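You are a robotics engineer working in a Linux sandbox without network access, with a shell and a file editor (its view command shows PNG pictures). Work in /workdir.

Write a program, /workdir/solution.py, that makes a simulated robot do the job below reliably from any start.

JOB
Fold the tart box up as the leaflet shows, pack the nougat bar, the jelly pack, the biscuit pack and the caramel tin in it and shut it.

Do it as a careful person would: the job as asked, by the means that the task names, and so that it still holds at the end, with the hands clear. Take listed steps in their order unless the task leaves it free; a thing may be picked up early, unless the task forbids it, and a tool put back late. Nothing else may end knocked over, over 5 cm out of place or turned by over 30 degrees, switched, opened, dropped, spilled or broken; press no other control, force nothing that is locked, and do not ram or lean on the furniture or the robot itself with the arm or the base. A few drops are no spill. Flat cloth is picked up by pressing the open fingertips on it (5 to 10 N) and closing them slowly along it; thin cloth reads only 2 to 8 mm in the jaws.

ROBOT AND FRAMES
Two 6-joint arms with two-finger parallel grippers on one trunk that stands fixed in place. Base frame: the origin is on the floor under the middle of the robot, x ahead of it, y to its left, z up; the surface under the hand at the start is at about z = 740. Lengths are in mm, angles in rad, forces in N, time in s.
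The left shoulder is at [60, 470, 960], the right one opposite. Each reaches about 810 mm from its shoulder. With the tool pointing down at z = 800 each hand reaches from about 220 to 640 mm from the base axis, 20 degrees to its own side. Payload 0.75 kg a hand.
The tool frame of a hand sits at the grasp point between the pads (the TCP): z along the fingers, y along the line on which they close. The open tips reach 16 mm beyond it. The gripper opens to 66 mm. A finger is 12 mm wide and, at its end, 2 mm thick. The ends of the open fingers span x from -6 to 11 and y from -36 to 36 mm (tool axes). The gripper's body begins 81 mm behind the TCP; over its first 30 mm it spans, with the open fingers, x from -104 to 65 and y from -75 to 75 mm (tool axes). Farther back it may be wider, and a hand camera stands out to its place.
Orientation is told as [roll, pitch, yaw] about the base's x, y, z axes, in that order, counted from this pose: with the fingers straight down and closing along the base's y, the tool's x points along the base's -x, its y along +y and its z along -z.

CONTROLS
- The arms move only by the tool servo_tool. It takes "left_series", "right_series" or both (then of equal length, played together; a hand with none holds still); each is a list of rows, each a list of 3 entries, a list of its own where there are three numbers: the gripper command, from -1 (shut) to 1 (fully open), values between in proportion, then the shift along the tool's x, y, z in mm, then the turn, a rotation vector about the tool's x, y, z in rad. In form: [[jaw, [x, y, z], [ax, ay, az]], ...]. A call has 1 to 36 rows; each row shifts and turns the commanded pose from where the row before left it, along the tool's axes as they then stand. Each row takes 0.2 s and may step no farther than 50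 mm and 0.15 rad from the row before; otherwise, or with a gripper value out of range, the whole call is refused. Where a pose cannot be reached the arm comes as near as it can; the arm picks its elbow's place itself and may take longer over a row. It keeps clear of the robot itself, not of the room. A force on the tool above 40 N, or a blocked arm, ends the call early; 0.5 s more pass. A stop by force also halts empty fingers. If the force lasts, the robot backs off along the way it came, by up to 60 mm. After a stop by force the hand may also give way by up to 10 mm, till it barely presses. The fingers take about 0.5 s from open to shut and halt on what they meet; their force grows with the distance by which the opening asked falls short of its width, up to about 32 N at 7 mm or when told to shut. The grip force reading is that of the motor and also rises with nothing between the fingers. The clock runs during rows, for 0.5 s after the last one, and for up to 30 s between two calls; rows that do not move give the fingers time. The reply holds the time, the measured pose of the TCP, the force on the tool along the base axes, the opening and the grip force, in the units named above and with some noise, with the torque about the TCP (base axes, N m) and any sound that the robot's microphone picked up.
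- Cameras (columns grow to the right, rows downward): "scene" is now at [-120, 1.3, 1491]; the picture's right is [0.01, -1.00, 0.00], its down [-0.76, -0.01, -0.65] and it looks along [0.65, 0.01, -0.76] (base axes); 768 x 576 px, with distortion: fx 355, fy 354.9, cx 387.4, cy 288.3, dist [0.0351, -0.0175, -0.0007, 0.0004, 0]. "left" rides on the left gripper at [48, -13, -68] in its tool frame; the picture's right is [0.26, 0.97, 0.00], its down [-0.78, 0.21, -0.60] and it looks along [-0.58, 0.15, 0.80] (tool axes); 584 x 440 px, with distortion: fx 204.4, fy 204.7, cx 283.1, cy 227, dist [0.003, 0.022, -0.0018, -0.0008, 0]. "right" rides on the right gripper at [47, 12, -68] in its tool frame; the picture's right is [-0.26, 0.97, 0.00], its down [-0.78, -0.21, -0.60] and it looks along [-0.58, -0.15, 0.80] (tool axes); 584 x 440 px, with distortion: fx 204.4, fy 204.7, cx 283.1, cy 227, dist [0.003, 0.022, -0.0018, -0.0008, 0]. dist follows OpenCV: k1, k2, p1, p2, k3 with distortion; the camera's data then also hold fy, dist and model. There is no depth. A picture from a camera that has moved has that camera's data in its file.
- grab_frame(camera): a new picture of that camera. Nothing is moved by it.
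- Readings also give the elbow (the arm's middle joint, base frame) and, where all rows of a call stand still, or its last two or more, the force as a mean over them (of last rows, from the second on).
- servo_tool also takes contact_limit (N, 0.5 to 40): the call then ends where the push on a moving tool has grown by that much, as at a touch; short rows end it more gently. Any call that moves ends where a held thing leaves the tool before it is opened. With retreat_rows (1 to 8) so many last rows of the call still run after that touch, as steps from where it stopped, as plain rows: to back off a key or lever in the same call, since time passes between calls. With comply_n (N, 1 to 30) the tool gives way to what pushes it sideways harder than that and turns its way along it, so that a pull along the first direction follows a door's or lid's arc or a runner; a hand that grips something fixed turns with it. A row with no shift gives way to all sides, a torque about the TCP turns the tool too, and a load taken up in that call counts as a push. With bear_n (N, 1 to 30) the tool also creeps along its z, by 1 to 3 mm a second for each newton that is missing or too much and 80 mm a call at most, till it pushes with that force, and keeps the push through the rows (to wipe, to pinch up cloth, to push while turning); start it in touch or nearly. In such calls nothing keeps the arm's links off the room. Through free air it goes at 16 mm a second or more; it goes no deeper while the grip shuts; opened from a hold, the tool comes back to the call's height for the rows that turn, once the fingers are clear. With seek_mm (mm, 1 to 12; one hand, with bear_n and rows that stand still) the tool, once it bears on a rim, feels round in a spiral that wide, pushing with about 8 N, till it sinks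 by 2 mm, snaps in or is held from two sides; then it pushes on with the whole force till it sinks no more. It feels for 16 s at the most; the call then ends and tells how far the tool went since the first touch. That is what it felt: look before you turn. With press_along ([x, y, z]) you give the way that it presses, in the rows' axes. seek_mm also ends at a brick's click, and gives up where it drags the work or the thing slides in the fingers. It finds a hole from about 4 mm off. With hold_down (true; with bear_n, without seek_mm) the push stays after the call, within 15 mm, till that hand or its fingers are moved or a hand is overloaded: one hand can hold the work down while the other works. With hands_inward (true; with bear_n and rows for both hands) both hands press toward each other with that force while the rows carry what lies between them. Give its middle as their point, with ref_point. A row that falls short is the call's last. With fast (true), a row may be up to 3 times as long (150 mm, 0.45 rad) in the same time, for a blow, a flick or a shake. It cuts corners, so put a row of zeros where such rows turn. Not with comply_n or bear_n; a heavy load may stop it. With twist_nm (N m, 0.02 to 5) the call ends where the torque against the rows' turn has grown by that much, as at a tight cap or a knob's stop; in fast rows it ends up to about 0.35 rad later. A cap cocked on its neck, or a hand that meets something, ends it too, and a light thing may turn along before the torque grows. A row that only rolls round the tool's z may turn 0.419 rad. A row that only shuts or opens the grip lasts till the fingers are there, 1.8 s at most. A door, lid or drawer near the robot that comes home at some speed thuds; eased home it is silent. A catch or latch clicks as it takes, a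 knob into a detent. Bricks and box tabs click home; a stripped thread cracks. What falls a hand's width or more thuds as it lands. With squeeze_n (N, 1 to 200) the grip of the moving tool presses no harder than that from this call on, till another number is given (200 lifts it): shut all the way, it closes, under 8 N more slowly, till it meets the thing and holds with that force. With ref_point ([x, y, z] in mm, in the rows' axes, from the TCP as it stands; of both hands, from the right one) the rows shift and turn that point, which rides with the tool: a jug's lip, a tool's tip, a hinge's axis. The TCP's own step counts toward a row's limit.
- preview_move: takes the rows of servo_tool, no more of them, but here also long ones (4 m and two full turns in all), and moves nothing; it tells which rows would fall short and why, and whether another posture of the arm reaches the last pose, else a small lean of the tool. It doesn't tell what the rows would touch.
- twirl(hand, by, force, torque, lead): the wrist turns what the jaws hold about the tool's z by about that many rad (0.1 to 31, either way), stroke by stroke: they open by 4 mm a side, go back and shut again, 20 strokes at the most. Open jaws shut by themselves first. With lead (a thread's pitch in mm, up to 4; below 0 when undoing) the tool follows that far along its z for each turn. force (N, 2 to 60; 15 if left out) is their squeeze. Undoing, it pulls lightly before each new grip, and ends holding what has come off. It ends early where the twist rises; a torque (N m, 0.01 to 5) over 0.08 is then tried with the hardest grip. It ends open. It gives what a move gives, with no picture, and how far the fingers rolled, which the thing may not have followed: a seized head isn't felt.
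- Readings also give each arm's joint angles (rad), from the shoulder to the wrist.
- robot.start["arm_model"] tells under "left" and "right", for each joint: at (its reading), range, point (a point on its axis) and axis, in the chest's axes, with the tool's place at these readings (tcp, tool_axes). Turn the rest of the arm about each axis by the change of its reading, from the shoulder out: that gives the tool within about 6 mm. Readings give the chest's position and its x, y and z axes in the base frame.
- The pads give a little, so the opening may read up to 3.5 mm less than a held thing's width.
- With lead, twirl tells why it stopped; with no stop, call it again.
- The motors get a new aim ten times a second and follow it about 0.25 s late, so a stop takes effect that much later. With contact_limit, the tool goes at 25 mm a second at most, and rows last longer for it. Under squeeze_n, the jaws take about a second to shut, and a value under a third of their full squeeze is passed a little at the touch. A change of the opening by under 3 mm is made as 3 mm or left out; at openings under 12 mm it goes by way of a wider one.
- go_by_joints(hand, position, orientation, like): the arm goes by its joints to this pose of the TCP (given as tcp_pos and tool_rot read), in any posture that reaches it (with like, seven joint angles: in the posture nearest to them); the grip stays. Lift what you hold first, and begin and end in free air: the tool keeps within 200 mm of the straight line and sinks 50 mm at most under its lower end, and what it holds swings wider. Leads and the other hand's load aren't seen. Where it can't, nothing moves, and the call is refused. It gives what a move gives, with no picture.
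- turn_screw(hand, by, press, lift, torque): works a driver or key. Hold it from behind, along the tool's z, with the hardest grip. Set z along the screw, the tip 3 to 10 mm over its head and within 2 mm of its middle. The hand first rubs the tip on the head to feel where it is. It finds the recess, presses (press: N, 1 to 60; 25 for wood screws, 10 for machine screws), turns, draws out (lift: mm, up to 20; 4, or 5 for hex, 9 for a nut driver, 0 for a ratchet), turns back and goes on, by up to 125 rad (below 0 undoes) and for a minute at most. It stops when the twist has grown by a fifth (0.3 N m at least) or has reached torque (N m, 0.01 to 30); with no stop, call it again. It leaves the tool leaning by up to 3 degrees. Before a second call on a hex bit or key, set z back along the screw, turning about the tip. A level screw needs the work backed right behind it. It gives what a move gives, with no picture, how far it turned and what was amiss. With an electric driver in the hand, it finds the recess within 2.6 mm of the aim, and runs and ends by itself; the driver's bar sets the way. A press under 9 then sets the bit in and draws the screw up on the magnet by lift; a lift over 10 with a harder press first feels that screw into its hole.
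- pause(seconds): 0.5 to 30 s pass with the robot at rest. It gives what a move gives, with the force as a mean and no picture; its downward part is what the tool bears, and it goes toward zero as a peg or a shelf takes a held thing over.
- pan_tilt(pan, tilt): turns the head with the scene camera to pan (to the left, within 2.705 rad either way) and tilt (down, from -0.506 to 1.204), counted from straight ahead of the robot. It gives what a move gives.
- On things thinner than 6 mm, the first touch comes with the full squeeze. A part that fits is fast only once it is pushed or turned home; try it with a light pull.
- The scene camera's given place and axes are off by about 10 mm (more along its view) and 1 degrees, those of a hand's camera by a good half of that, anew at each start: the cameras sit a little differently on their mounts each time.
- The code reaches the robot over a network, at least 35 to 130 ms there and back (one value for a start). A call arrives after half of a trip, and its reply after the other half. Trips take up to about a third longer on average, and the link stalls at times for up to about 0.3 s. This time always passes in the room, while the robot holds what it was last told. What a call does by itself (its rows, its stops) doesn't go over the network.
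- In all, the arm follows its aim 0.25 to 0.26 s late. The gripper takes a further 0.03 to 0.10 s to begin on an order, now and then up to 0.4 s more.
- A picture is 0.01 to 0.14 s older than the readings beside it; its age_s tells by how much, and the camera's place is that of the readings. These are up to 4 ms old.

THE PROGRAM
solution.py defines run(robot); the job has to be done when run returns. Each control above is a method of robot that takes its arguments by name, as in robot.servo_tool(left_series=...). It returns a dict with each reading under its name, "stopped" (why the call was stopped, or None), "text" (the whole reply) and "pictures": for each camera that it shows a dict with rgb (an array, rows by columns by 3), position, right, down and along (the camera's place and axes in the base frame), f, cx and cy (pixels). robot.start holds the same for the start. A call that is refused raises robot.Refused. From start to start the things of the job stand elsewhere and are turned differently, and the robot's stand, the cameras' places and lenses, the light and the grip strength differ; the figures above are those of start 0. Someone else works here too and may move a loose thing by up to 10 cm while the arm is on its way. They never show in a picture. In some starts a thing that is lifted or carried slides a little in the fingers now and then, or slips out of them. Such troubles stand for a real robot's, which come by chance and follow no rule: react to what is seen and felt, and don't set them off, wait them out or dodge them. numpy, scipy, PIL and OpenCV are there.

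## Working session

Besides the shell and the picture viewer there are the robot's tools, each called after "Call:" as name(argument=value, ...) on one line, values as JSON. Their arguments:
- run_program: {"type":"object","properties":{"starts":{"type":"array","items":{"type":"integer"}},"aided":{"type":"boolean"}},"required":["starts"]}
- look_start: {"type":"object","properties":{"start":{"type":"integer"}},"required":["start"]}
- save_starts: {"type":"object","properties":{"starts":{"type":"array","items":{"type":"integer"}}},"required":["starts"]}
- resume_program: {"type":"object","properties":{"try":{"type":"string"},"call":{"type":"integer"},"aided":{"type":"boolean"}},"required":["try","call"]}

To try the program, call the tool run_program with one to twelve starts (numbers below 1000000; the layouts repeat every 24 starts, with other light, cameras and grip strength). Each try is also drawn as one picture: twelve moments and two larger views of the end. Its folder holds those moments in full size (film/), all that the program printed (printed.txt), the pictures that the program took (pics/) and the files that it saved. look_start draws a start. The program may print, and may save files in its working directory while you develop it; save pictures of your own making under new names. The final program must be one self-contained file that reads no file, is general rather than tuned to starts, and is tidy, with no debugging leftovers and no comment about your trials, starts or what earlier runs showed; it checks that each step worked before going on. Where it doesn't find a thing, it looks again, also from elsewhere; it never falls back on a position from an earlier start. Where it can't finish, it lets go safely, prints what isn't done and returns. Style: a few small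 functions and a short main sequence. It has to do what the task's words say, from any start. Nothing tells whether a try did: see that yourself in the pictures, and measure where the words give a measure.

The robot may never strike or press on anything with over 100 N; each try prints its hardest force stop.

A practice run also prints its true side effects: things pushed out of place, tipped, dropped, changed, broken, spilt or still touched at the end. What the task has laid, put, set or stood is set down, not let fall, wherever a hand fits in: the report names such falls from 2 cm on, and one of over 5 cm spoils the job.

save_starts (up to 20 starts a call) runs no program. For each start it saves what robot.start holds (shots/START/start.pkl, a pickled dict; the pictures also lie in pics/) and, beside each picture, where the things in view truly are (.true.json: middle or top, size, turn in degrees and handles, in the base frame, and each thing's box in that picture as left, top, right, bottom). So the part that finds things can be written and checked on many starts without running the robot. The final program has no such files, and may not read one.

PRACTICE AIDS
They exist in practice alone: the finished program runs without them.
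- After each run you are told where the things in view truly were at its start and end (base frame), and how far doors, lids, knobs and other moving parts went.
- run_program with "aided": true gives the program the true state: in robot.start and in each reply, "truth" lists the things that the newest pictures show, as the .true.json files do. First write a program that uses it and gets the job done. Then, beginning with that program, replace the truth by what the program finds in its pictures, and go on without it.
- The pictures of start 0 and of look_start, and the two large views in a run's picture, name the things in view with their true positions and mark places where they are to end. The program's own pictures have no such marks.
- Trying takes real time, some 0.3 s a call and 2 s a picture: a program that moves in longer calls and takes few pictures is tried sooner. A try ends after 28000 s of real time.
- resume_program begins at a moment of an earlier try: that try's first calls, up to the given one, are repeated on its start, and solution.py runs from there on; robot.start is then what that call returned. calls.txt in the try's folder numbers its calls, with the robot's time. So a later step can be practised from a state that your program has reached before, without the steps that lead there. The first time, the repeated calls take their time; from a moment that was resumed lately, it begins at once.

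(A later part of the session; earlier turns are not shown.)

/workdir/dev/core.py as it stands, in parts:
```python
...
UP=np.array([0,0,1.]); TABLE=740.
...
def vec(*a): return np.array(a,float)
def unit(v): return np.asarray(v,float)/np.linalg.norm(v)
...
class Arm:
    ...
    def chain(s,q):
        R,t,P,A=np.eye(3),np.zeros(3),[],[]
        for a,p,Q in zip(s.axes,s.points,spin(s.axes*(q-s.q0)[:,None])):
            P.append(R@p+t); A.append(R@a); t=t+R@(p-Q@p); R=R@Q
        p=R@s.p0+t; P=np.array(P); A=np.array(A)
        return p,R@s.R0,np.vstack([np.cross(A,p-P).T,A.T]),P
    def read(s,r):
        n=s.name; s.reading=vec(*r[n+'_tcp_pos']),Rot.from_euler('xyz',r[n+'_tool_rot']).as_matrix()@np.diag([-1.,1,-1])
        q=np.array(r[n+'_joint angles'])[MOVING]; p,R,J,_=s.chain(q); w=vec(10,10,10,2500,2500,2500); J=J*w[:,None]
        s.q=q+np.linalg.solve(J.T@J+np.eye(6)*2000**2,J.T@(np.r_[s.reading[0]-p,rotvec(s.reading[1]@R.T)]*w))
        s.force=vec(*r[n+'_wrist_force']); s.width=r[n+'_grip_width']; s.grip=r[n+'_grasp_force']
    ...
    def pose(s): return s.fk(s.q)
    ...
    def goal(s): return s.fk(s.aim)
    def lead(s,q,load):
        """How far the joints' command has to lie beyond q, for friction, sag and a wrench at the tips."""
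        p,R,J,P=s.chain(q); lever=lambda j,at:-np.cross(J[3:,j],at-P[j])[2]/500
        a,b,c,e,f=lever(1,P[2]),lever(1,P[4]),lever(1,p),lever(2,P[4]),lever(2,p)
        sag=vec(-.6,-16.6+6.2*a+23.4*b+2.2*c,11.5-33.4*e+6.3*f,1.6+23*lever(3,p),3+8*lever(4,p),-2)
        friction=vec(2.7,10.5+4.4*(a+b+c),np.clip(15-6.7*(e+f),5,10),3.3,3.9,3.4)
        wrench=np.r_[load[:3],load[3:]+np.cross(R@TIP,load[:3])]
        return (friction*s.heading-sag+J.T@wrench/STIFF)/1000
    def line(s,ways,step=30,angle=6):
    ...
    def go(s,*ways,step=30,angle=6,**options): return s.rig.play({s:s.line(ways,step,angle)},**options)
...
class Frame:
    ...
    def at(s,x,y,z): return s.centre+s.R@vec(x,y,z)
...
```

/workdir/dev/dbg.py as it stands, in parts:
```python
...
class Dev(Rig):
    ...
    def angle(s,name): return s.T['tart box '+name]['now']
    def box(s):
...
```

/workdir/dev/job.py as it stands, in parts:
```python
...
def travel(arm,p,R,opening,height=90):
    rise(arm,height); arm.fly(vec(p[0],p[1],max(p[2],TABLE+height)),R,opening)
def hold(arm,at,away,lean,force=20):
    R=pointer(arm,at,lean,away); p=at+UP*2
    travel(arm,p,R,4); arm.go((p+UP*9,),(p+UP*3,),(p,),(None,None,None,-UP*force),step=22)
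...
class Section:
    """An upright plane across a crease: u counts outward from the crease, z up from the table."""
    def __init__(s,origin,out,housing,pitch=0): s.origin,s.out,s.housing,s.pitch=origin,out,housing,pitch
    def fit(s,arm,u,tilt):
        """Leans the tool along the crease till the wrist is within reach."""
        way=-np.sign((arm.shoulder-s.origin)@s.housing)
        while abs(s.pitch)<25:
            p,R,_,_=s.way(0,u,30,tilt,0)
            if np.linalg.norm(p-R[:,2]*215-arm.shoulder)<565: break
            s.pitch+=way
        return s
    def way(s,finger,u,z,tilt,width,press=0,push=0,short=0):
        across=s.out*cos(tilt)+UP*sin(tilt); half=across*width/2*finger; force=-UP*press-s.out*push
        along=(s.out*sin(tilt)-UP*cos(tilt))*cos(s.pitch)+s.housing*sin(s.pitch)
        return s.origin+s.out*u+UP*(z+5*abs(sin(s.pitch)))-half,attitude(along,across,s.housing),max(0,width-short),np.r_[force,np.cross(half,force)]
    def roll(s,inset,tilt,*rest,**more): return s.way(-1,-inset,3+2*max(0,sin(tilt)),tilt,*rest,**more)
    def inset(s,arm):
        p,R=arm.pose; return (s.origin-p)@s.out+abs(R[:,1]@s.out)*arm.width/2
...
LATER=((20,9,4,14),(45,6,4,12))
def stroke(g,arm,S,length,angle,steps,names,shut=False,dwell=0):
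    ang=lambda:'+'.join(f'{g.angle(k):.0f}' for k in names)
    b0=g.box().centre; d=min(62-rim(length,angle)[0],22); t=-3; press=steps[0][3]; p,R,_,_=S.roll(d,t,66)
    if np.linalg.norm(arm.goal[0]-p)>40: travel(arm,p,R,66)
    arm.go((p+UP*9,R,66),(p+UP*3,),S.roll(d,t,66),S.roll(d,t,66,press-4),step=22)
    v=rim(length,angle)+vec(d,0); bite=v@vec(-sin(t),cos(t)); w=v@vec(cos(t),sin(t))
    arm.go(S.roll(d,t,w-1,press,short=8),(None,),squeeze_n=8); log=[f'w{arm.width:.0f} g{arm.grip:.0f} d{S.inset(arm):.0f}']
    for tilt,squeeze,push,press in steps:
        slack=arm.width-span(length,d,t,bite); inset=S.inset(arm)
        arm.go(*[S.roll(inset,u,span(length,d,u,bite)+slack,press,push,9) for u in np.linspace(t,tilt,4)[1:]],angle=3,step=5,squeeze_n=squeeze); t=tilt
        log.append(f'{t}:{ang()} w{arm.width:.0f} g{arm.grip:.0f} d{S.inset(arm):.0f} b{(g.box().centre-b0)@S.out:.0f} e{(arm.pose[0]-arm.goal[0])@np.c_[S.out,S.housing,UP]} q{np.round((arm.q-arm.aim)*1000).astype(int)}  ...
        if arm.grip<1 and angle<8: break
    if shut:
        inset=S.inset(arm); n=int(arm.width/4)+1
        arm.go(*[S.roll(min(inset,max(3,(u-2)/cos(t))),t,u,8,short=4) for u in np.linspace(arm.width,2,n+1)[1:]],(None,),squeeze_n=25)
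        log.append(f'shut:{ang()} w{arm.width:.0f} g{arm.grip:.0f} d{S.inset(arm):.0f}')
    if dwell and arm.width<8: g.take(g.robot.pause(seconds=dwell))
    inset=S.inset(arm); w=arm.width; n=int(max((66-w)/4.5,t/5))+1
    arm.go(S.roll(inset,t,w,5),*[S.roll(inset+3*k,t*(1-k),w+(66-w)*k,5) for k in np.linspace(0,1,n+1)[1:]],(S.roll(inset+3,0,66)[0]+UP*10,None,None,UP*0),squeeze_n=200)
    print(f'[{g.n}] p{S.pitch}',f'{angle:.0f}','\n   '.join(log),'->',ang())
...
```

Call:
resume_program(try="024_start21", call=6, aided=true)

```text
start 21: the program ran to its end; ended at 154 s after 87 calls; force stops 8, the hardest at 46 N; side effects: none; picture: runs/046_start21/film.png
truly, at the start (base frame, mm): tart box middle [459.0, 6.0, 741.0], turned -170.0 degrees; nougat bar middle [436.0, 375.0, 749.0], turned -77.0 degrees; tart box inside top [459.0, 4.0, 743.0], turned -170.0 degrees; jelly pack middle [598.0, 345.0, 749.0], turned -168.0 degrees; biscuit pack middle [491.0, -494.0, 749.0], turned -168.0 degrees; caramel tin middle [323.0, -387.0, 749.0], turned 152.0 degrees; tart box right back ear middle [368.0, -128.0, 741.0], turned to 0.0 degrees (shut 90.0, open 0.0); tart box right front ear middle [328.0, 102.0, 741.0], turned to -0.0 degrees (shut 90.0, open 0.0); tart box right side middle [348.0, -13.0, 741.0], turned to 0.0 degrees (shut 90.0, open 0.0); tart box wall top middle [434.0, 150.0, 741.0], turned to -0.0 degrees (shut 90.0, open 0.0); tart box inner wall middle [429.0, 178.0, 741.0], turned to 0.0 degrees (shut 90.0, open 0.0); tart box front wall middle [439.0, 121.0, 741.0], turned to -0.0 degrees (shut 90.0, open 0.0); tart box right lid wing middle [398.0, -241.0, 741.0], turned to 0.0 degrees (shut 90.0, open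 0.0); tart box back wall middle [479.0, -110.0, 741.0], turned to -0.0 degrees (shut 90.0, open 0.0); tart box lid middle [498.0, -220.0, 741.0], turned to 0.0 degrees (shut 90.0, open 0.0); tart box left front ear middle [549.0, 141.0, 741.0], turned to -0.0 degrees (shut 90.0, open 0.0)
truly, at the end (base frame, mm): tart box middle [438.0, 68.0, 742.0], turned -176.0 degrees; nougat bar middle [436.0, 375.0, 749.0], turned -77.0 degrees; tart box inside top [438.0, 67.0, 743.0], turned -176.0 degrees; biscuit pack middle [491.0, -494.0, 749.0], turned -168.0 degrees; caramel tin middle [299.0, -338.0, 749.0], turned 152.0 degrees; tart box front wall middle [430.0, 185.0, 742.0], turned to -0.0 degrees (shut 90.0, open 0.0); tart box wall top middle [428.0, 214.0, 742.0], turned to 0.1 degrees (shut 90.0, open 0.0); tart box inner wall middle [426.0, 243.0, 742.0], turned to 0.0 degrees (shut 90.0, open 0.0); tart box lid flap middle [461.0, -268.0, 741.0], turned to -0.0 degrees (shut 90.0, open 0.0); tart box left front ear middle [542.0, 193.0, 742.0], turned to 0.0 degrees (shut 90.0, open 0.0); tart box right front ear middle [318.0, 178.0, 742.0], turned to 0.0 degrees (shut 90.0, open 0.0); tart box left side middle [550.0, 76.0, 742.0], turned to 0.0 degrees (shut 90.0, open 0.0); tart box left lid wing middle [555.0, -157.0, 742.0], turned to 0.0 degrees (shut 90.0, open 0.0); tart box right side middle [326.0, 61.0, 742.0], turned to 0.0 degrees (shut 90.0, open 0.0); tart box lid middle [453.0, -160.0, 741.0], turned to 0.0 degrees (shut 90.0, open 0.0); tart box back wall middle [446.0, -49.0, 741.0], turned to 0.0 degrees (shut 90.0, open 0.0)
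truly, parts that move: tart box right back ear turns from 90 (shut) to 0 (open) degrees: 0 at the start, 0 to 0 on the way, 0 at the end; tart box right front ear turns from 90 (shut) to 0 (open) degrees: -0 at the start, -0 to -0 on the way, 0 at the end; tart box right side turns from 90 (shut) to 0 (open) degrees: 0 at the start, 0 to 0 on the way, 0 at the end; tart box wall top turns from 90 (shut) to 0 (open) degrees: -0 at the start, -0 to 0.1 on the way, 0.1 at the end; tart box inner wall turns from 90 (shut) to 0 (open) degrees: 0 at the start, 0 to 0 on the way, 0 at the end; tart box front wall turns from 90 (shut) to 0 (open) degrees: -0 at the start, -0 to -0 on the way, -0 at the end; tart box right lid wing turns from 90 (shut) to 0 (open) degrees: 0 at the start, 0 to 0 on the way, 0 at the end; tart box back wall turns from 90 (shut) to 0 (open) degrees: -0 at the start, -0 to -0 on the way, 0 at the end
 40 N (the readings are from after the stop); the commanded pose is now the measured one
  !! 29 ['stopped in row 4 (right hand): the force on the tool passed its limit at 40 N (the readings are from after the stop); the commanded pose is now the measured one']
400 25 0 stopped in row 4 (right hand): the force on the tool passed its limit at 40 N (the readings are from after the stop); the commanded pose is now the measured one
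  !! 34 ['stopped in row 3 (right hand): the force on the tool passed its limit at 45 N (the readings are from after the stop); the commanded pose is now the measured one']
420 35 180 stopped in row 3 (right hand): the force on the tool passed its limit at 45 N (the readings are from after the stop); the commanded pose is now the measured one
  !! 46 ['stopped in row 4 (right hand): the force on the tool passed its limit at 46 N (the readings are from after the stop); the commanded pose is now the measured one']
420 35 -90 stopped in row 4 (right hand): the force on the tool passed its limit at 46 N (the readings are from after the stop); the commanded pose is now the measured one
  !! 59 ['stopped in row 3 (right hand): the force on the tool passed its limit at 40 N (the readings are from after the stop); the commanded pose is now the measured one']
480 25 90 stopped in row 3 (right hand): the force on the tool passed its limit at 40 N (the readings are from after the stop); the commanded pose is now the measured one
  !! 72 ['stopped in row 3 (right hand): the force on the tool passed its limit at 40 N (the readings are from after the stop); the commanded pose is now the measured one']
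500 5 180 stopped in row 3 (right hand): the force on the tool passed its limit at 40 N (the readings are from after the stop); the commanded pose is now the measured one
  !! 85 ['stopped in row 3 (right hand): the force on the tool passed its limit at 45 N (the readings are from after the stop); the commanded pose is now the measured one']
560 15 180 stopped in row 3 (right hand): the force on the tool passed its limit at 45 N (the readings are from after the stop); the commanded pose is now the measured one
  !! 93 ['stopped in row 3 (right hand): the force on the tool passed its limit at 42 N (the readings are from after the stop); the commanded pose is now the measured one']
580 40 180 stopped in row 3 (right hand): the force on the tool passed its limit at 42 N (the readings are from after the stop); the commanded pose is now the measured one
```

```bash
cd /workdir/dev; cat > t4.py <<'E'
from job import *
from scipy.optimize import least_squares
L=pickle.load(open(glob.glob('/workdir/runs/046*')[0]+'/log.pkl','rb'))
D=pickle.load(open('/workdir/runs/024_start21/dragged.pkl','rb'))
a=Arm(None,'right',D['start']); a.__dict__.update(D['right']); a.heading=np.zeros(6)
for l in L:
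    p,R,J,P=a.chain(l['q']+a.offset); J=J.copy(); J[:3]+=np.cross(J[3:].T,R@TIP).T; l['J']=J[:3]/1000
    l['e']=(l['qc']-l['q']-a.lead(l['q'],np.zeros(6)))*1000; l['mv']=(l['q']-l['q0'])*1000; l['d']=l['tip']-l['p0']
    print(l['tag'],'load',l['load'][:3],'d',l['d'],'z%.1f'%(l['tip'][2]-740),'e',np.round(l['e']),'mv',np.round(l['mv']),'F',l['W'][:3])
pickle.dump(L,open('slide.pkl','wb'))
E
python3 t4.py | cut -c1-190
```

```text
400,0,180,8 load [ 3.2  0.  -8. ] d [13.6  0.6 -0.3] z-2.1 e [-10.  19.  -4. -15.  -5.   3.] mv [ -7.  31. -63.  -5.  40. -11.] F [-9.  -0.8  6.1]
400,0,180,8 load [-3.2  0.  -8. ] d [-14.8   0.3  -0.1] z-1.7 e [  3.  -7.  14. -19.   1.  18.] mv [ 12. -26.  55.   6. -28.  10.] F [ 8.9  1.2 -1.8]
400,0,180,8 load [ 0.   3.2 -8. ] d [ 7.8 12.8  0.1] z-1.9 e [10. 23. -6. -5. -4.  6.] mv [ 30.  14. -31.  -8.  -2.  44.] F [-8.3 -7.8  9.4]
400,0,180,8 load [ 0.  -3.2 -8. ] d [  1.5 -15.3  -0.3] z-2.1 e [-14.  -8.   7. -23.   8.  12.] mv [-41.  -6.  15.  -3. -13. -41.] F [4.2 6.  0.5]
400,25,0,8 load [ 3.2  0.  -8. ] d [14.8  0.7  0.1] z-0.1 e [-10.  31. -19.  -6.  -8.  -2.] mv [ -4.  32. -70.  -9.  37.  -5.] F [-14.8  -1.9  12.1]
400,25,0,8 load [-3.2  0.  -8. ] d [-16.6   1.    0.2] z0.1 e [2. 1. 5. 1. 7. 3.] mv [ 12. -33.  71.   7. -36.   2.] F [11.   0.7  1.5]
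400,25,0,8 load [ 0.   3.2 -8. ] d [ 6.8 11.   0. ] z0.1 e [ 13.  30. -12.  15. -11.  -1.] mv [ 22.  11. -31.   5.   2.  27.] F [-10.3  -8.5  11.8]
400,25,0,8 load [ 0.  -3.2 -8. ] d [  0.2 -17.9  -0.2] z-0.2 e [-14.  -2.   3. -18.   1.   2.] mv [-41.  -8.  18. -16.  -7. -28.] F [7.2 6.4 2.2]
420,35,-90,8 load [ 3.2  0.  -8. ] d [13.1 -0.6  0.1] z-1.4 e [  2.  26. -11.   1.  -9.   6.] mv [  1.  25. -61. -33.  26.  41.] F [-11.4  -2.1  11.4]
420,35,-90,8 load [-3.2  0.  -8. ] d [-15.3   0.8  -0. ] z-1.1 e [  5.  -4.  15. -10.  -1.   1.] mv [ -1. -23.  60.  30. -18. -45.] F [ 9.7 -2.6  2.2]
420,35,-90,8 load [ 0.   3.2 -8. ] d [ 7.8 17.8  0.6] z-0.7 e [ 1. -8. -4. -5.  3. 14.] mv [ 53.  -2.  -6.  42. -40.   9.] F [ 0.4 -0.4 -1.8]
420,35,-90,8 load [ 0.  -3.2 -8. ] d [ -0.3 -16.1   0.2] z-1.0 e [ -5.  -6.  -7. -10.   2.   3.] mv [-43.  -0.  -3. -29.  16. -15.] F [-3.3  2.6 -1.4]
480,25,90,8 load [ 3.2  0.  -8. ] d [12.1  2.5  0. ] z-1.5 e [-11.  36. -24.   9.   4. -10.] mv [ -8.  33. -71.  15.  36. -32.] F [-12.5  -0.7  10.3]
480,25,90,8 load [-3.2  0.  -8. ] d [-14.2  -0.4   0.2] z-1.1 e [ 6. -1.  5. 20.  6. -2.] mv [ 12. -33.  68.  -5. -31.  27.] F [11.   3.8  1.8]
480,25,90,8 load [ 0.   3.2 -8. ] d [ 6.3  7.6 -0. ] z-1.6 e [ 18.  34. -20.  28.  -5. -10.] mv [ 14.  22. -44.  -4.  24.  13.] F [-11.  -10.4  14.1]
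480,25,90,8 load [ 0.  -3.2 -8. ] d [ -0.  -17.1  -0.4] z-1.4 e [-11.  -2.  -3.  10.   5. -15.] mv [-33. -11.  27. -17. -18. -11.] F [5.8 6.3 0. ]
500,5,180,8 load [ 3.2  0.  -8. ] d [12.8  0.4 -0.1] z-2.1 e [ -6.  39. -29.  -4.  12.  -9.] mv [ -4.  30. -62.  -5.  32.  -3.] F [-11.1  -0.4   7.4]
500,5,180,8 load [-3.2  0.  -8. ] d [-14.9   0.    0.2] z-1.8 e [10.  2.  1. -5. 13. 15.] mv [  8. -33.  68.  -1. -36.   8.] F [10.8  0.8  0.4]
500,5,180,8 load [ 0.   3.2 -8. ] d [ 5.2 11.1  0.1] z-1.9 e [ 15.  37. -17.   9.   5.   4.] mv [ 22.  12. -25.  -5.   1.  33.] F [-10.4  -7.1  10.3]
500,5,180,8 load [ 0.  -3.2 -8. ] d [ -0.3 -15.7  -0.1] z-2.0 e [-11.   2.  -9. -10.  12.  -3.] mv [-35.  -7.  15.   2.  -6. -37.] F [7.3 5.3 0.4]
560,15,180,8 load [ 3.2  0.  -8. ] d [14.4  0.5 -0.1] z-1.6 e [ -6.  39. -18.  -0.   8.  -4.] mv [ -6.  37. -77.   9.  42. -15.] F [-13.   -0.4   9.2]
560,15,180,8 load [-3.2  0.  -8. ] d [-16.6   0.2   0.1] z-1.1 e [ 7.  4.  3.  6. 19. -2.] mv [  8. -38.  78.  -7. -38.  19.] F [11.7  1.4  0.7]
560,15,180,8 load [ 0.   3.2 -8. ] d [5.9 8.1 0.4] z-1.3 e [ 18.  41. -14.  16.   3.   3.] mv [ 19.  15. -31. -24.  11.  44.] F [-11.9  -8.3  11.7]
560,15,180,8 load [ 0.  -3.2 -8. ] d [ -0.4 -18.1   0.1] z-1.3 e [-17.   4.  -6.   7.   9. -21.] mv [-37.  -8.  15.   8.  -5. -38.] F [ 7.1  5.5 -0.1]
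580,40,180,8 load [ 3.2  0.  -8. ] d [14.   1.7 -0.1] z0.8 e [ -9.  38.  -7.  18.  -2. -20.] mv [  -6.   26.  -61.  150.  -19. -157.] F [-13.7  -1.1  15.6]
580,40,180,8 load [-3.2  0.  -8. ] d [-14.6   0.    0.2] z1.3 e [ 7.  3. 21.  3. -2.  6.] mv [  9. -26.  57. -84.  16.  86.] F [9.8 0.5 0.7]
```

```bash
cd /workdir/dev; cat > t3.py <<'E'
from job import *
L=pickle.load(open(glob.glob('/workdir/runs/045*')[0]+'/log.pkl','rb'))
D=pickle.load(open('/workdir/runs/024_start21/dragged.pkl','rb'))
a=Arm(None,'left',D['start']); a.__dict__.update(D['left']); a.heading=np.zeros(6)
p,R,J,P=a.chain(L[30]['q']+a.offset); J=J.copy(); J[:3]+=np.cross(J[3:].T,R@TIP).T; r=unit((a.shoulder-p)*vec(1,1,0))
k=[1,2,4]; Hh=(r@J[:3])[k]; Vv=-J[2,k]; n=np.cross(Hh,Vv); n/=-n[2]; print(Hh,Vv,n*100,L[30]['q'])
for i in range(1,len(L)):
    l,m=L[i],L[i-1]; e=((l['qc']-l['q']-a.lead(l['q'],np.zeros(6)))*1000)[k]; mv=((l['q']-m['q'])*1000)[k]
    if i<21 or i>38: print(l['tag'],'e',np.round(e),'mv',np.round(mv),'raw',np.round((l['qr']-m['qr'])*1000)[k],'slide %.1f'%((l['tip']-m['tip'])@r),'F %.0f %.0f'%(-l['W'][:3]@r,l['W'][2]))
E
python3 t3.py
```

```text
[217.8 419.5 213.4] [476.7 246.8  28.7] [ -27.8   65.3 -100. ] [0.4 0.7 1.7 0.  0.7 0. ]
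air e [-19.  12.   2.] mv [-1.  4.  9.] raw [0. 4. 9.] slide 3.3 F 9 -4
air e [ 8. -2. -8.] mv [-0.  2. -9.] raw [ 0.  2. -9.] slide -1.3 F -1 1
air e [-18.   1.   5.] mv [-11.  20.  -3.] raw [-13.  19.  -3.] slide 5.2 F 11 -4
air e [15. -9.  5.] mv [ -1.  -0. -10.] raw [ 0.  0. -9.] slide -2.2 F -8 1
air e [-19.  -3.   3.] mv [-9. -2. 16.] raw [-8. -2. 16.] slide 1.0 F 4 -5
air e [ 10. -10.   3.] mv [ 0. -2.  1.] raw [ 0. -2.  0.] slide -0.5 F -8 -0
air e [-9.  8. -0.] mv [-0.  1. -0.] raw [0. 2. 0.] slide 0.4 F 8 -1
air e [21. -4.  2.] mv [ 10.   4. -12.] raw [ 10.   4. -11.] slide 0.9 F -5 3
air e [-22.   6.   4.] mv [-9. -1. 18.] raw [-9.  0. 18.] slide 1.9 F 8 -5
air e [-21.  -4.  -1.] mv [-7. -1.  4.] raw [-7. -2.  3.] slide -0.8 F -1 -4
air e [20.  4. -0.] mv [  4.  -0. -21.] raw [  4.   0. -21.] slide -3.9 F -0 3
air e [ 4. -3. -1.] mv [ 1. -4. 16.] raw [ 0. -4. 16.] slide 2.1 F -7 -1
air e [21.  0.  4.] mv [15.  0. -2.] raw [16.  0. -2.] slide 2.6 F 1 2
air e [-21.   5.  -1.] mv [-15.   4.  -7.] raw [-16.   4.  -7.] slide -2.9 F 10 -3
air e [-12. -14.   1.] mv [-1. -3. -5.] raw [ 0. -2. -5.] slide -2.4 F -2 -4
air e [ 20. -12.   8.] mv [ 0. -2.  5.] raw [ 0. -3.  5.] slide 0.1 F -7 1
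air e [19.  9.  3.] mv [0. 0. 2.] raw [0. 1. 2.] slide 0.7 F 0 2
air e [-8. -6. -3.] mv [  0. -13.  -2.] raw [  0. -14.  -3.] slide -5.7 F -4 -2
air e [-15.   0.   7.] mv [-1. -0.  3.] raw [-2.  0.  3.] slide 0.1 F 4 -4
N0 e [ 6. -2. -0.] mv [ 82.  16. -94.] raw [ 82.  16. -94.] slide 2.6 F -1 0
N38 e [77. 28. 30.] mv [ 0. -0. -0.] raw [0. 0. 0.] slide -0.1 F 9 31
N13 e [21.  6. 15.] mv [-1.  0. -0.] raw [0. 0. 0.] slide -0.0 F 8 9
N13 e [37.  4. 23.] mv [-0.  1. -2.] raw [ 0.  2. -2.] slide 0.1 F 9 15
N14 e [ 20. -13.  12.] mv [ 1. -3. 11.] raw [ 0. -3. 11.] slide 1.4 F -8 3
N33 e [57. 29. 18.] mv [ -3.   8. -14.] raw [ -4.   8. -14.] slide -0.1 F 15 27
N30 e [55.  9. 36.] mv [-0. -2. 13.] raw [ 0. -1. 14.] slide 1.9 F 6 16
N12 e [ 35. -14.   6.] mv [ 3. -6.  9.] raw [ 4. -7.  8.] slide 0.0 F -17 17
N26 e [46. 23. 35.] mv [-4.  7. -8.] raw [-4.  7. -7.] slide 0.3 F 21 16
N28 e [46.  0. 17.] mv [ 3. -6.  7.] raw [ 4. -6.  7.] slide -0.2 F -7 17
N19 e [31. -3.  8.] mv [ 0. -2.  3.] raw [ 0. -1.  4.] slide 0.1 F -9 12
N23 e [53. 31. 24.] mv [-0.  2. -3.] raw [ 0.  1. -5.] slide 0.0 F 21 22
N20 e [50. -3. 29.] mv [-1.  2. -1.] raw [-2.  2.  0.] slide 0.1 F -3 15
N25 e [41.  5. 26.] mv [ 1. -3.  5.] raw [ 2. -3.  5.] slide -0.0 F 1 12
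N20 e [ 47.  -7. -10.] mv [ 2. -1. -1.] raw [ 1. -2. -2.] slide -0.4 F -19 26
N25 e [47.  7. 18.] mv [-1.  2. -0.] raw [-1.  2.  0.] slide 0.3 F 7 21
N31 e [59. 19. 12.] mv [ -4.   8. -13.] raw [ -4.   8. -12.] slide -0.1 F 9 29
N24 e [56. -5. 11.] mv [ 0. -1.  1.] raw [ 0. -1.  0.] slide 0.1 F -11 21
N23 e [45.  6. 23.] mv [-0. -0.  1.] raw [0. 0. 2.] slide 0.1 F 1 16
N11 e [20.  6. 26.] mv [-1.  1.  6.] raw [0. 0. 5.] slide 1.1 F 11 6
N14 e [37.  1. 17.] mv [0. 0. 0.] raw [0. 0. 0.] slide 0.2 F 3 12
N19 e [ 46. -13.  19.] mv [ 0. -0. -1.] raw [0. 0. 0.] slide -0.2 F -7 16
N19 e [60. 15. 20.] mv [-2.  6. -9.] raw [-1.  7. -9.] slide 0.1 F 10 27
N26 e [50.  3. 16.] mv [ 0. -1.  2.] raw [ 0. -2.  2.] slide -0.1 F -2 16
N21 e [62. -3. 11.] mv [ 0. -0. -0.] raw [0. 0. 0.] slide -0.1 F -4 25
N35 e [73. 19. 22.] mv [-2.  4. -6.] raw [-2.  3. -7.] slide 0.1 F 12 30
N20 e [ 65. -12.  -2.] mv [ 3. -7.  9.] raw [ 3. -7.  9.] slide -0.2 F -21 29
N15 e [48. 11. 21.] mv [-0. -0.  2.] raw [0. 0. 1.] slide 0.3 F 10 22
N21 e [46.  1. 13.] mv [-1.  1. -2.] raw [-1.  2. -1.] slide -0.0 F 2 22
N14 e [37. -6. 18.] mv [ 0. -2.  3.] raw [ 1. -2.  3.] slide 0.0 F -4 11
N33 e [60. 11. 19.] mv [ 0. -0. -0.] raw [0. 0. 0.] slide -0.0 F 2 24
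N13 e [38. -5. 19.] mv [ 1. -4.  7.] raw [ 2. -3.  7.] slide 0.2 F -4 11
```

```bash
cd /workdir; python3 - <<'E'
s=open('dev/job.py').read()
s=s.replace("s.origin,s.out,s.housing,s.pitch=origin,out,housing,pitch","s.origin,s.out,s.housing,s.pitch,s.bias=origin,out,housing,pitch,np.zeros(3)")
s=s.replace("force=-UP*press-s.out*push","force=-UP*press-s.out*push+s.bias")
s=s.replace("def stroke(g,arm,S,length,angle,steps,names,shut=False,dwell=0):","def stroke(g,arm,S,length,angle,steps,names,shut=False,dwell=0,bias=np.zeros(3)):")
s=s.replace("    for tilt,squeeze,push,press in steps:\n","    for tilt,squeeze,push,press in steps:\n        S.bias=bias\n")
s=s.replace("    if shut:\n","    S.bias=bias*0\n    if shut:\n")
open('dev/job.py','w').write(s)
E
cat > solution.py <<'E'
import sys; sys.path.insert(0,'/workdir/dev')
from job import *
def run(robot):
    g=Dev(robot,resume=('024','dragged')); F,H=g.left,g.right; B=g.box()
    hold(H,B.at(0,175,3),B.way(0,1,0),35,25)
    for b in (16,22,12):
        B=g.box(); steps=((1,10,4,25),(9,13,6,26),(20,13,6,26),(36,9,3,15)); r=unit((B.at(-86,-55,0)-F.shoulder)*vec(1,1,0))
        if g.angle('left side')<8: stroke(g,F,Section(B.at(-86.5,-55,0),B.way(-1,0,0),B.way(0,1,0)).fit(F,22,-3),51.5,0,steps,['left side'],bias=r*b-UP*10)
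E
```

```text
(no output)
```

Call:
resume_program(try="024_start21", call=6, aided=true)

```text
start 21: the program ran to its end; ended at 65 s after 22 calls; force stops 0; side effects: tart box lid is still touched; picture: runs/047_start21/film.png
truly, at the start (base frame, mm): tart box middle [459.0, 6.0, 741.0], turned -170.0 degrees; nougat bar middle [436.0, 375.0, 749.0], turned -77.0 degrees; tart box inside top [459.0, 4.0, 743.0], turned -170.0 degrees; jelly pack middle [598.0, 345.0, 749.0], turned -168.0 degrees; biscuit pack middle [491.0, -494.0, 749.0], turned -168.0 degrees; caramel tin middle [323.0, -387.0, 749.0], turned 152.0 degrees; tart box right back ear middle [368.0, -128.0, 741.0], turned to 0.0 degrees (shut 90.0, open 0.0); tart box right front ear middle [328.0, 102.0, 741.0], turned to -0.0 degrees (shut 90.0, open 0.0); tart box right side middle [348.0, -13.0, 741.0], turned to 0.0 degrees (shut 90.0, open 0.0); tart box wall top middle [434.0, 150.0, 741.0], turned to -0.0 degrees (shut 90.0, open 0.0); tart box inner wall middle [429.0, 178.0, 741.0], turned to 0.0 degrees (shut 90.0, open 0.0); tart box front wall middle [439.0, 121.0, 741.0], turned to -0.0 degrees (shut 90.0, open 0.0); tart box right lid wing middle [398.0, -241.0, 741.0], turned to 0.0 degrees (shut 90.0, open 0.0); tart box back wall middle [479.0, -110.0, 741.0], turned to -0.0 degrees (shut 90.0, open 0.0); tart box lid middle [498.0, -220.0, 741.0], turned to 0.0 degrees (shut 90.0, open 0.0); tart box left front ear middle [549.0, 141.0, 741.0], turned to -0.0 degrees (shut 90.0, open 0.0)
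truly, at the end (base frame, mm): tart box middle [437.0, 68.0, 742.0], turned -176.0 degrees; nougat bar middle [436.0, 375.0, 749.0], turned -77.0 degrees; tart box inside top [437.0, 66.0, 743.0], turned -176.0 degrees; jelly pack middle [598.0, 345.0, 749.0], turned -168.0 degrees; biscuit pack middle [491.0, -494.0, 749.0], turned -168.0 degrees; caramel tin middle [323.0, -387.0, 749.0], turned 152.0 degrees; tart box lid middle [453.0, -161.0, 741.0], turned to 0.0 degrees (shut 90.0, open 0.0); tart box left side middle [548.0, 76.0, 745.0], turned to 8.1 degrees (shut 90.0, open 0.0); tart box back wall middle [445.0, -49.0, 741.0], turned to -0.0 degrees (shut 90.0, open 0.0); tart box left front ear middle [540.0, 193.0, 745.0], turned to 0.0 degrees (shut 90.0, open 0.0); tart box left lid wing middle [555.0, -157.0, 742.0], turned to 0.1 degrees (shut 90.0, open 0.0); tart box right lid wing middle [352.0, -172.0, 742.0], turned to 0.1 degrees (shut 90.0, open 0.0); tart box left back ear middle [556.0, -41.0, 745.0], turned to 0.0 degrees (shut 90.0, open 0.0); tart box front wall middle [428.0, 185.0, 742.0], turned to 0.0 degrees (shut 90.0, open 0.0); tart box right back ear middle [333.0, -57.0, 742.0], turned to 0.0 degrees (shut 90.0, open 0.0); tart box wall top middle [426.0, 213.0, 742.0], turned to 0.1 degrees (shut 90.0, open 0.0)
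truly, parts that move: tart box right back ear turns from 90 (shut) to 0 (open) degrees: 0 at the start, 0 to 0 on the way, 0 at the end; tart box right front ear turns from 90 (shut) to 0 (open) degrees: -0 at the start, -0 to -0 on the way, 0 at the end; tart box right side turns from 90 (shut) to 0 (open) degrees: 0 at the start, 0 to 0 on the way, 0 at the end; tart box wall top turns from 90 (shut) to 0 (open) degrees: -0 at the start, -0 to 0.1 on the way, 0.1 at the end; tart box inner wall turns from 90 (shut) to 0 (open) degrees: 0 at the start, 0 to 0 on the way, 0 at the end; tart box front wall turns from 90 (shut) to 0 (open) degrees: -0 at the start, -0 to -0 on the way, 0 at the end; tart box right lid wing turns from 90 (shut) to 0 (open) degrees: 0 at the start, 0 to 0.1 on the way, 0.1 at the end; tart box back wall turns from 90 (shut) to 0 (open) degrees: -0 at the start, -0 to -0 on the way, -0 at the end
  !! 6 ['taken']
[15] p16.0 0 w61 g9 d10
   1:5 w61 g8 d10 b-0 e[0.1 0.  1. ] q[  4  -7   9 -12 -10   6] F[ 7.  1. 21.]
   9:14 w60 g11 d11 b-0 e[-0.3  0.3  0.7] q[ 1 -4  7  2 -8 -3] F[11.  2. 20.]
   20:0 w52 g0 d11 b0 e[-3.8  0.  -1.2] q[ 2 -4 11 10 -1 -5] F[ 7. -1. 22.] -> 0
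[21] p16.0 0 w61 g9 d10
   1:5 w61 g9 d10 b0 e[0.7 2.1 1.1] q[  4  -5   6  -4 -15   3] F[ 3. -2. 20.]
   9:13 w60 g12 d10 b0 e[-0.4  2.   0.8] q[  4  -4   8  -2 -14   3] F[ 5. -3. 21.]
   20:0 w51 g0 d9 b-0 e[-2.5  3.3 -1.2] q[  5   1   6   9 -13  -3] F[ 7.  1. 17.] -> 0
[28] p16.0 0 w60 g5 d9
   1:5 w59 g8 d9 b-1 e[-0.4  0.1  0.9] q[  4  -7  10  -9 -10  10] F[ 9.  3. 22.]
   9:14 w59 g11 d10 b-1 e[-0.6  0.1  0.7] q[ 2 -5  7 -4 -6  8] F[15.  5. 20.]
   20:27 w57 g10 d9 b-1 e[-0.1  0.   0.4] q[ -1  -3   7   9 -10  -6] F[18.  7. 18.]
   36:8 w47 g0 d7 b-1 e[-1.1 -0.4 -2.1] q[-1  2  3  5 -5  8] F[6. 2. 8.] -> 8
```

```bash
cd /workdir; python3 - <<'E'
s=open('dev/core.py').read()
s=s.replace("return (friction*s.heading-sag","return (friction*s.heading*getattr(s,'fs',1)-sag")
open('dev/core.py','w').write(s)
E
cat > solution.py <<'E'
import sys; sys.path.insert(0,'/workdir/dev')
from job import *
def run(robot):
    g=Dev(robot,resume=('024','dragged')); F,H=g.left,g.right; B=g.box()
    hold(H,B.at(0,175,3),B.way(0,1,0),35,20)
    for s in (-1,1):
        S=Section(B.at(86.5*s,-55,0),B.way(s,0,0),B.way(0,1,0)).fit(F,22,-3); r=unit((S.origin-F.shoulder)*vec(1,1,0)); E=np.c_[r,np.cross(UP,r),UP]
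        p,R,_,_=S.roll(10,5,60); travel(F,p,R,60)
        for fs in (vec(1,1,1,1,1,1),vec(1,0,1,1,1,1),vec(1,1,0,1,1,1),vec(0,0,0,0,0,0)):
          for N in (12,24):
            F.fs=1; F.go((p+UP*12,R,60,UP*0),(p+UP*4,),S.roll(10,5,60,0),S.roll(10,5,60,N),(None,),(None,),(None,)); out=[f'{F.force@E}']; F.fs=fs
            for t in (12,20,12):
                F.go(*[S.roll(S.inset(F),t,60,N)],(None,),(None,),(None,),angle=2); out.append(f'{t}: {np.round(F.force@E)} e{(F.pose[0]-F.goal[0])@E}')
            print(s,fs[1:3],N,' '.join(out))
            F.go((None,None,None,UP*0))
E
```

```text
(no output)
```

Call:
resume_program(try="024_start21", call=6, aided=true)

```text
start 21: the program ran to its end; ended at 198 s after 85 calls; force stops 0; side effects: tart box lid is still touched; picture: runs/048_start21/film.png
truly, at the start (base frame, mm): tart box middle [459.0, 6.0, 741.0], turned -170.0 degrees; nougat bar middle [436.0, 375.0, 749.0], turned -77.0 degrees; tart box inside top [459.0, 4.0, 743.0], turned -170.0 degrees; jelly pack middle [598.0, 345.0, 749.0], turned -168.0 degrees; biscuit pack middle [491.0, -494.0, 749.0], turned -168.0 degrees; caramel tin middle [323.0, -387.0, 749.0], turned 152.0 degrees; tart box right back ear middle [368.0, -128.0, 741.0], turned to 0.0 degrees (shut 90.0, open 0.0); tart box right front ear middle [328.0, 102.0, 741.0], turned to -0.0 degrees (shut 90.0, open 0.0); tart box right side middle [348.0, -13.0, 741.0], turned to 0.0 degrees (shut 90.0, open 0.0); tart box wall top middle [434.0, 150.0, 741.0], turned to -0.0 degrees (shut 90.0, open 0.0); tart box inner wall middle [429.0, 178.0, 741.0], turned to 0.0 degrees (shut 90.0, open 0.0); tart box front wall middle [439.0, 121.0, 741.0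], turned to -0.0 degrees (shut 90.0, open 0.0); tart box right lid wing middle [398.0, -241.0, 741.0], turned to 0.0 degrees (shut 90.0, open 0.0); tart box back wall middle [479.0, -110.0, 741.0], turned to -0.0 degrees (shut 90.0, open 0.0); tart box lid middle [498.0, -220.0, 741.0], turned to 0.0 degrees (shut 90.0, open 0.0); tart box left front ear middle [549.0, 141.0, 741.0], turned to -0.0 degrees (shut 90.0, open 0.0)
truly, at the end (base frame, mm): tart box middle [437.0, 68.0, 742.0], turned -176.0 degrees; nougat bar middle [436.0, 375.0, 749.0], turned -77.0 degrees; tart box inside top [438.0, 66.0, 743.0], turned -176.0 degrees; jelly pack middle [598.0, 345.0, 749.0], turned -168.0 degrees; biscuit pack middle [491.0, -494.0, 749.0], turned -168.0 degrees; caramel tin middle [323.0, -387.0, 749.0], turned 152.0 degrees; tart box lid middle [453.0, -161.0, 741.0], turned to 0.0 degrees (shut 90.0, open 0.0); tart box right side middle [326.0, 60.0, 742.0], turned to 0.0 degrees (shut 90.0, open 0.0); tart box back wall middle [446.0, -49.0, 741.0], turned to -0.0 degrees (shut 90.0, open 0.0); tart box right front ear middle [318.0, 178.0, 742.0], turned to 0.0 degrees (shut 90.0, open 0.0); tart box right lid wing middle [352.0, -171.0, 742.0], turned to 0.1 degrees (shut 90.0, open 0.0); tart box left lid wing middle [555.0, -157.0, 742.0], turned to 0.1 degrees (shut 90.0, open 0.0); tart box front wall middle [429.0, 185.0, 741.0], turned to -0.0 degrees (shut 90.0, open 0.0); tart box right back ear middle [334.0, -56.0, 742.0], turned to 0.0 degrees (shut 90.0, open 0.0); tart box left back ear middle [557.0, -41.0, 742.0], turned to 0.0 degrees (shut 90.0, open 0.0); tart box wall top middle [427.0, 214.0, 742.0], turned to 0.1 degrees (shut 90.0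, open 0.0)
truly, parts that move: tart box right back ear turns from 90 (shut) to 0 (open) degrees: 0 at the start, 0 to 0 on the way, 0 at the end; tart box right front ear turns from 90 (shut) to 0 (open) degrees: -0 at the start, -0 to -0 on the way, 0 at the end; tart box right side turns from 90 (shut) to 0 (open) degrees: 0 at the start, 0 to 0 on the way, 0 at the end; tart box wall top turns from 90 (shut) to 0 (open) degrees: -0 at the start, -0 to 0.1 on the way, 0.1 at the end; tart box inner wall turns from 90 (shut) to 0 (open) degrees: 0 at the start, 0 to 0 on the way, 0 at the end; tart box front wall turns from 90 (shut) to 0 (open) degrees: -0 at the start, -0 to -0 on the way, -0 at the end; tart box right lid wing turns from 90 (shut) to 0 (open) degrees: 0 at the start, 0 to 0.1 on the way, 0.1 at the end; tart box back wall turns from 90 (shut) to 0 (open) degrees: -0 at the start, -0 to -0 on the way, -0 at the end
  !! 6 ['taken']
-1 [1. 1.] 12 [ 3.4  0.6 17.4] 12: [16.  1.  4.] e[-1.4 -1.5  0.6] 20: [11.  1.  3.] e[-2.1 -0.6  0.4] 12: [-10.   0.  15.] e[-0.9  0.6  0.3]
-1 [1. 1.] 24 [-1.5 -1.5 25.4] 12: [18.  1. 11.] e[-1.8 -1.8  0.4] 20: [17.  1. 12.] e[-3.4 -0.4 -0.1] 12: [-3. -0. 20.] e[-2.2  1.   0.6]
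-1 [0. 1.] 12 [ 6.5  0.3 17.2] 12: [17.  1.  8.] e[ 0.5 -2.3  0.5] 20: [14.  1.  9.] e[ 0.7 -2.   0. ] 12: [-9. -2.  5.] e[-3.1 -2.   0.6]
-1 [0. 1.] 24 [-1.  -1.6 25.2] 12: [20.  1. 15.] e[-0.2 -1.5  0.4] 20: [20.  1. 16.] e[-1.5 -1.2 -0.3] 12: [-4. -0. 16.] e[-2.4 -0.8  0.4]
-1 [1. 0.] 12 [ 7.7  1.1 16.5] 12: [15.  1.  2.] e[ 0.3 -2.4  0.8] 20: [13.  2.  2.] e[-0.3 -1.4  0.2] 12: [-4.  0. 14.] e[-1.1 -0.8  0.3]
-1 [1. 0.] 24 [12.6 -0.2 27.5] 12: [18.  0. 10.] e[-1.5 -1.7  0.3] 20: [17.  1. 10.] e[-1.8 -0.6  0.1] 12: [-3. -0. 21.] e[-2.2  0.2  0.3]
-1 [0. 0.] 12 [-9.1 -0.6 14.9] 12: [16.  1.  7.] e[ 0.8 -1.6  0.2] 20: [12.  1.  9.] e[ 0.7 -1.5  0.2] 12: [-9. -0.  7.] e[-3.5 -2.   0.7]
-1 [0. 0.] 24 [-6.7 -2.4 23.5] 12: [19.  1. 16.] e[ 0.1 -1.7  0.2] 20: [19.  1. 16.] e[-0.1 -1.5 -0.3] 12: [-3. -0. 16.] e[-3.9 -1.7  0.5]
1 [1. 1.] 12 [ 6.7  0.6 18.8] 12: [-8.  0. 12.] e[ 0.7 -0.2  0.4] 20: [-8. -0. 13.] e[ 0.7 -0.3  0.3] 12: [12.  1.  3.] e[ 0.3 -0.5  0.6]
1 [1. 1.] 24 [13.5  0.1 27.4] 12: [-6. -1. 21.] e[ 0.9 -0.8  0.3] 20: [-4. -2. 19.] e[ 1.2 -0.5  0. ] 12: [17.  1.  9.] e[ 0.7 -0.8  0.2]
1 [0. 1.] 12 [ 5.4  0.4 17. ] 12: [-11.  -1.   3.] e[-1.8 -1.3  0.5] 20: [-10.  -1.   2.] e[-0.5 -0.2  0.6] 12: [ 9.  1. 11.] e[0.  0.1 0.4]
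1 [0. 1.] 24 [11.2  1.1 28.4] 12: [-3.  1. 11.] e[-0.1 -0.1  0.3] 20: [-5. -2. 14.] e[-0.   0.1  0.2] 12: [13.  2. 17.] e[-0.3  0.1  0.2]
1 [1. 0.] 12 [ 7.9  0.3 18.2] 12: [-3.  0. 12.] e[ 0.8 -1.   0.4] 20: [-5. -2. 13.] e[ 1.3 -0.3  0.3] 12: [11.  1.  3.] e[ 1.1 -1.   0.5]
1 [1. 0.] 24 [11.1  0.3 29.3] 12: [-3.  0. 20.] e[ 0.7 -0.6  0.3] 20: [-2. -0. 20.] e[ 0.8 -0.4  0. ] 12: [12.  1. 11.] e[ 1.  -0.9  0.3]
1 [0. 0.] 12 [ 3.1  1.2 18.1] 12: [-9.  0.  4.] e[-2.3 -1.7  0.5] 20: [-10.  -1.   7.] e[-1.1  0.2  0.3] 12: [ 6.  2. 12.] e[-0.4  0.7  0.6]
1 [0. 0.] 24 [10.5  0.6 30.3] 12: [-0.  1. 12.] e[ 0.  -0.6  0. ] 20: [-3. -2. 15.] e[ 0.6 -0.3  0.1] 12: [10.  1. 17.] e[ 0.5 -0.3  0.4]
```

```bash
cd /workdir; head -c 1200 runs/048*/printed.txt
```

```text
  !! 6 ['taken']
-1 [1. 1.] 12 [ 3.4  0.6 17.4] 12: [16.  1.  4.] e[-1.4 -1.5  0.6] 20: [11.  1.  3.] e[-2.1 -0.6  0.4] 12: [-10.   0.  15.] e[-0.9  0.6  0.3]
-1 [1. 1.] 24 [-1.5 -1.5 25.4] 12: [18.  1. 11.] e[-1.8 -1.8  0.4] 20: [17.  1. 12.] e[-3.4 -0.4 -0.1] 12: [-3. -0. 20.] e[-2.2  1.   0.6]
-1 [0. 1.] 12 [ 6.5  0.3 17.2] 12: [17.  1.  8.] e[ 0.5 -2.3  0.5] 20: [14.  1.  9.] e[ 0.7 -2.   0. ] 12: [-9. -2.  5.] e[-3.1 -2.   0.6]
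-1 [0. 1.] 24 [-1.  -1.6 25.2] 12: [20.  1. 15.] e[-0.2 -1.5  0.4] 20: [20.  1. 16.] e[-1.5 -1.2 -0.3] 12: [-4. -0. 16.] e[-2.4 -0.8  0.4]
-1 [1. 0.] 12 [ 7.7  1.1 16.5] 12: [15.  1.  2.] e[ 0.3 -2.4  0.8] 20: [13.  2.  2.] e[-0.3 -1.4  0.2] 12: [-4.  0. 14.] e[-1.1 -0.8  0.3]
-1 [1. 0.] 24 [12.6 -0.2 27.5] 12: [18.  0. 10.] e[-1.5 -1.7  0.3] 20: [17.  1. 10.] e[-1.8 -0.6  0.1] 12: [-3. -0. 21.] e[-2.2  0.2  0.3]
-1 [0. 0.] 12 [-9.1 -0.6 14.9] 12: [16.  1.  7.] e[ 0.8 -1.6  0.2] 20: [12.  1.  9.] e[ 0.7 -1.5  0.2] 12: [-9. -0.  7.] e[-3.5 -2.   0.7]
-1 [0. 0.] 24 [-6.7 -2.4 23.5] 12: [19.  1. 16.] e[ 0.1 -1.7  0.2] 20: [19.  1. 16.] e[-0.1 -1.5 -0.3] 12: [-3. -0. 16.] e[-3.9 -1.7  0.5]
1 [1. 1.] 12 [ 6.7  0.6 18.8] 12: [-8.  0. 12.] e[ 0.7 -0.2  0.4] 20
```

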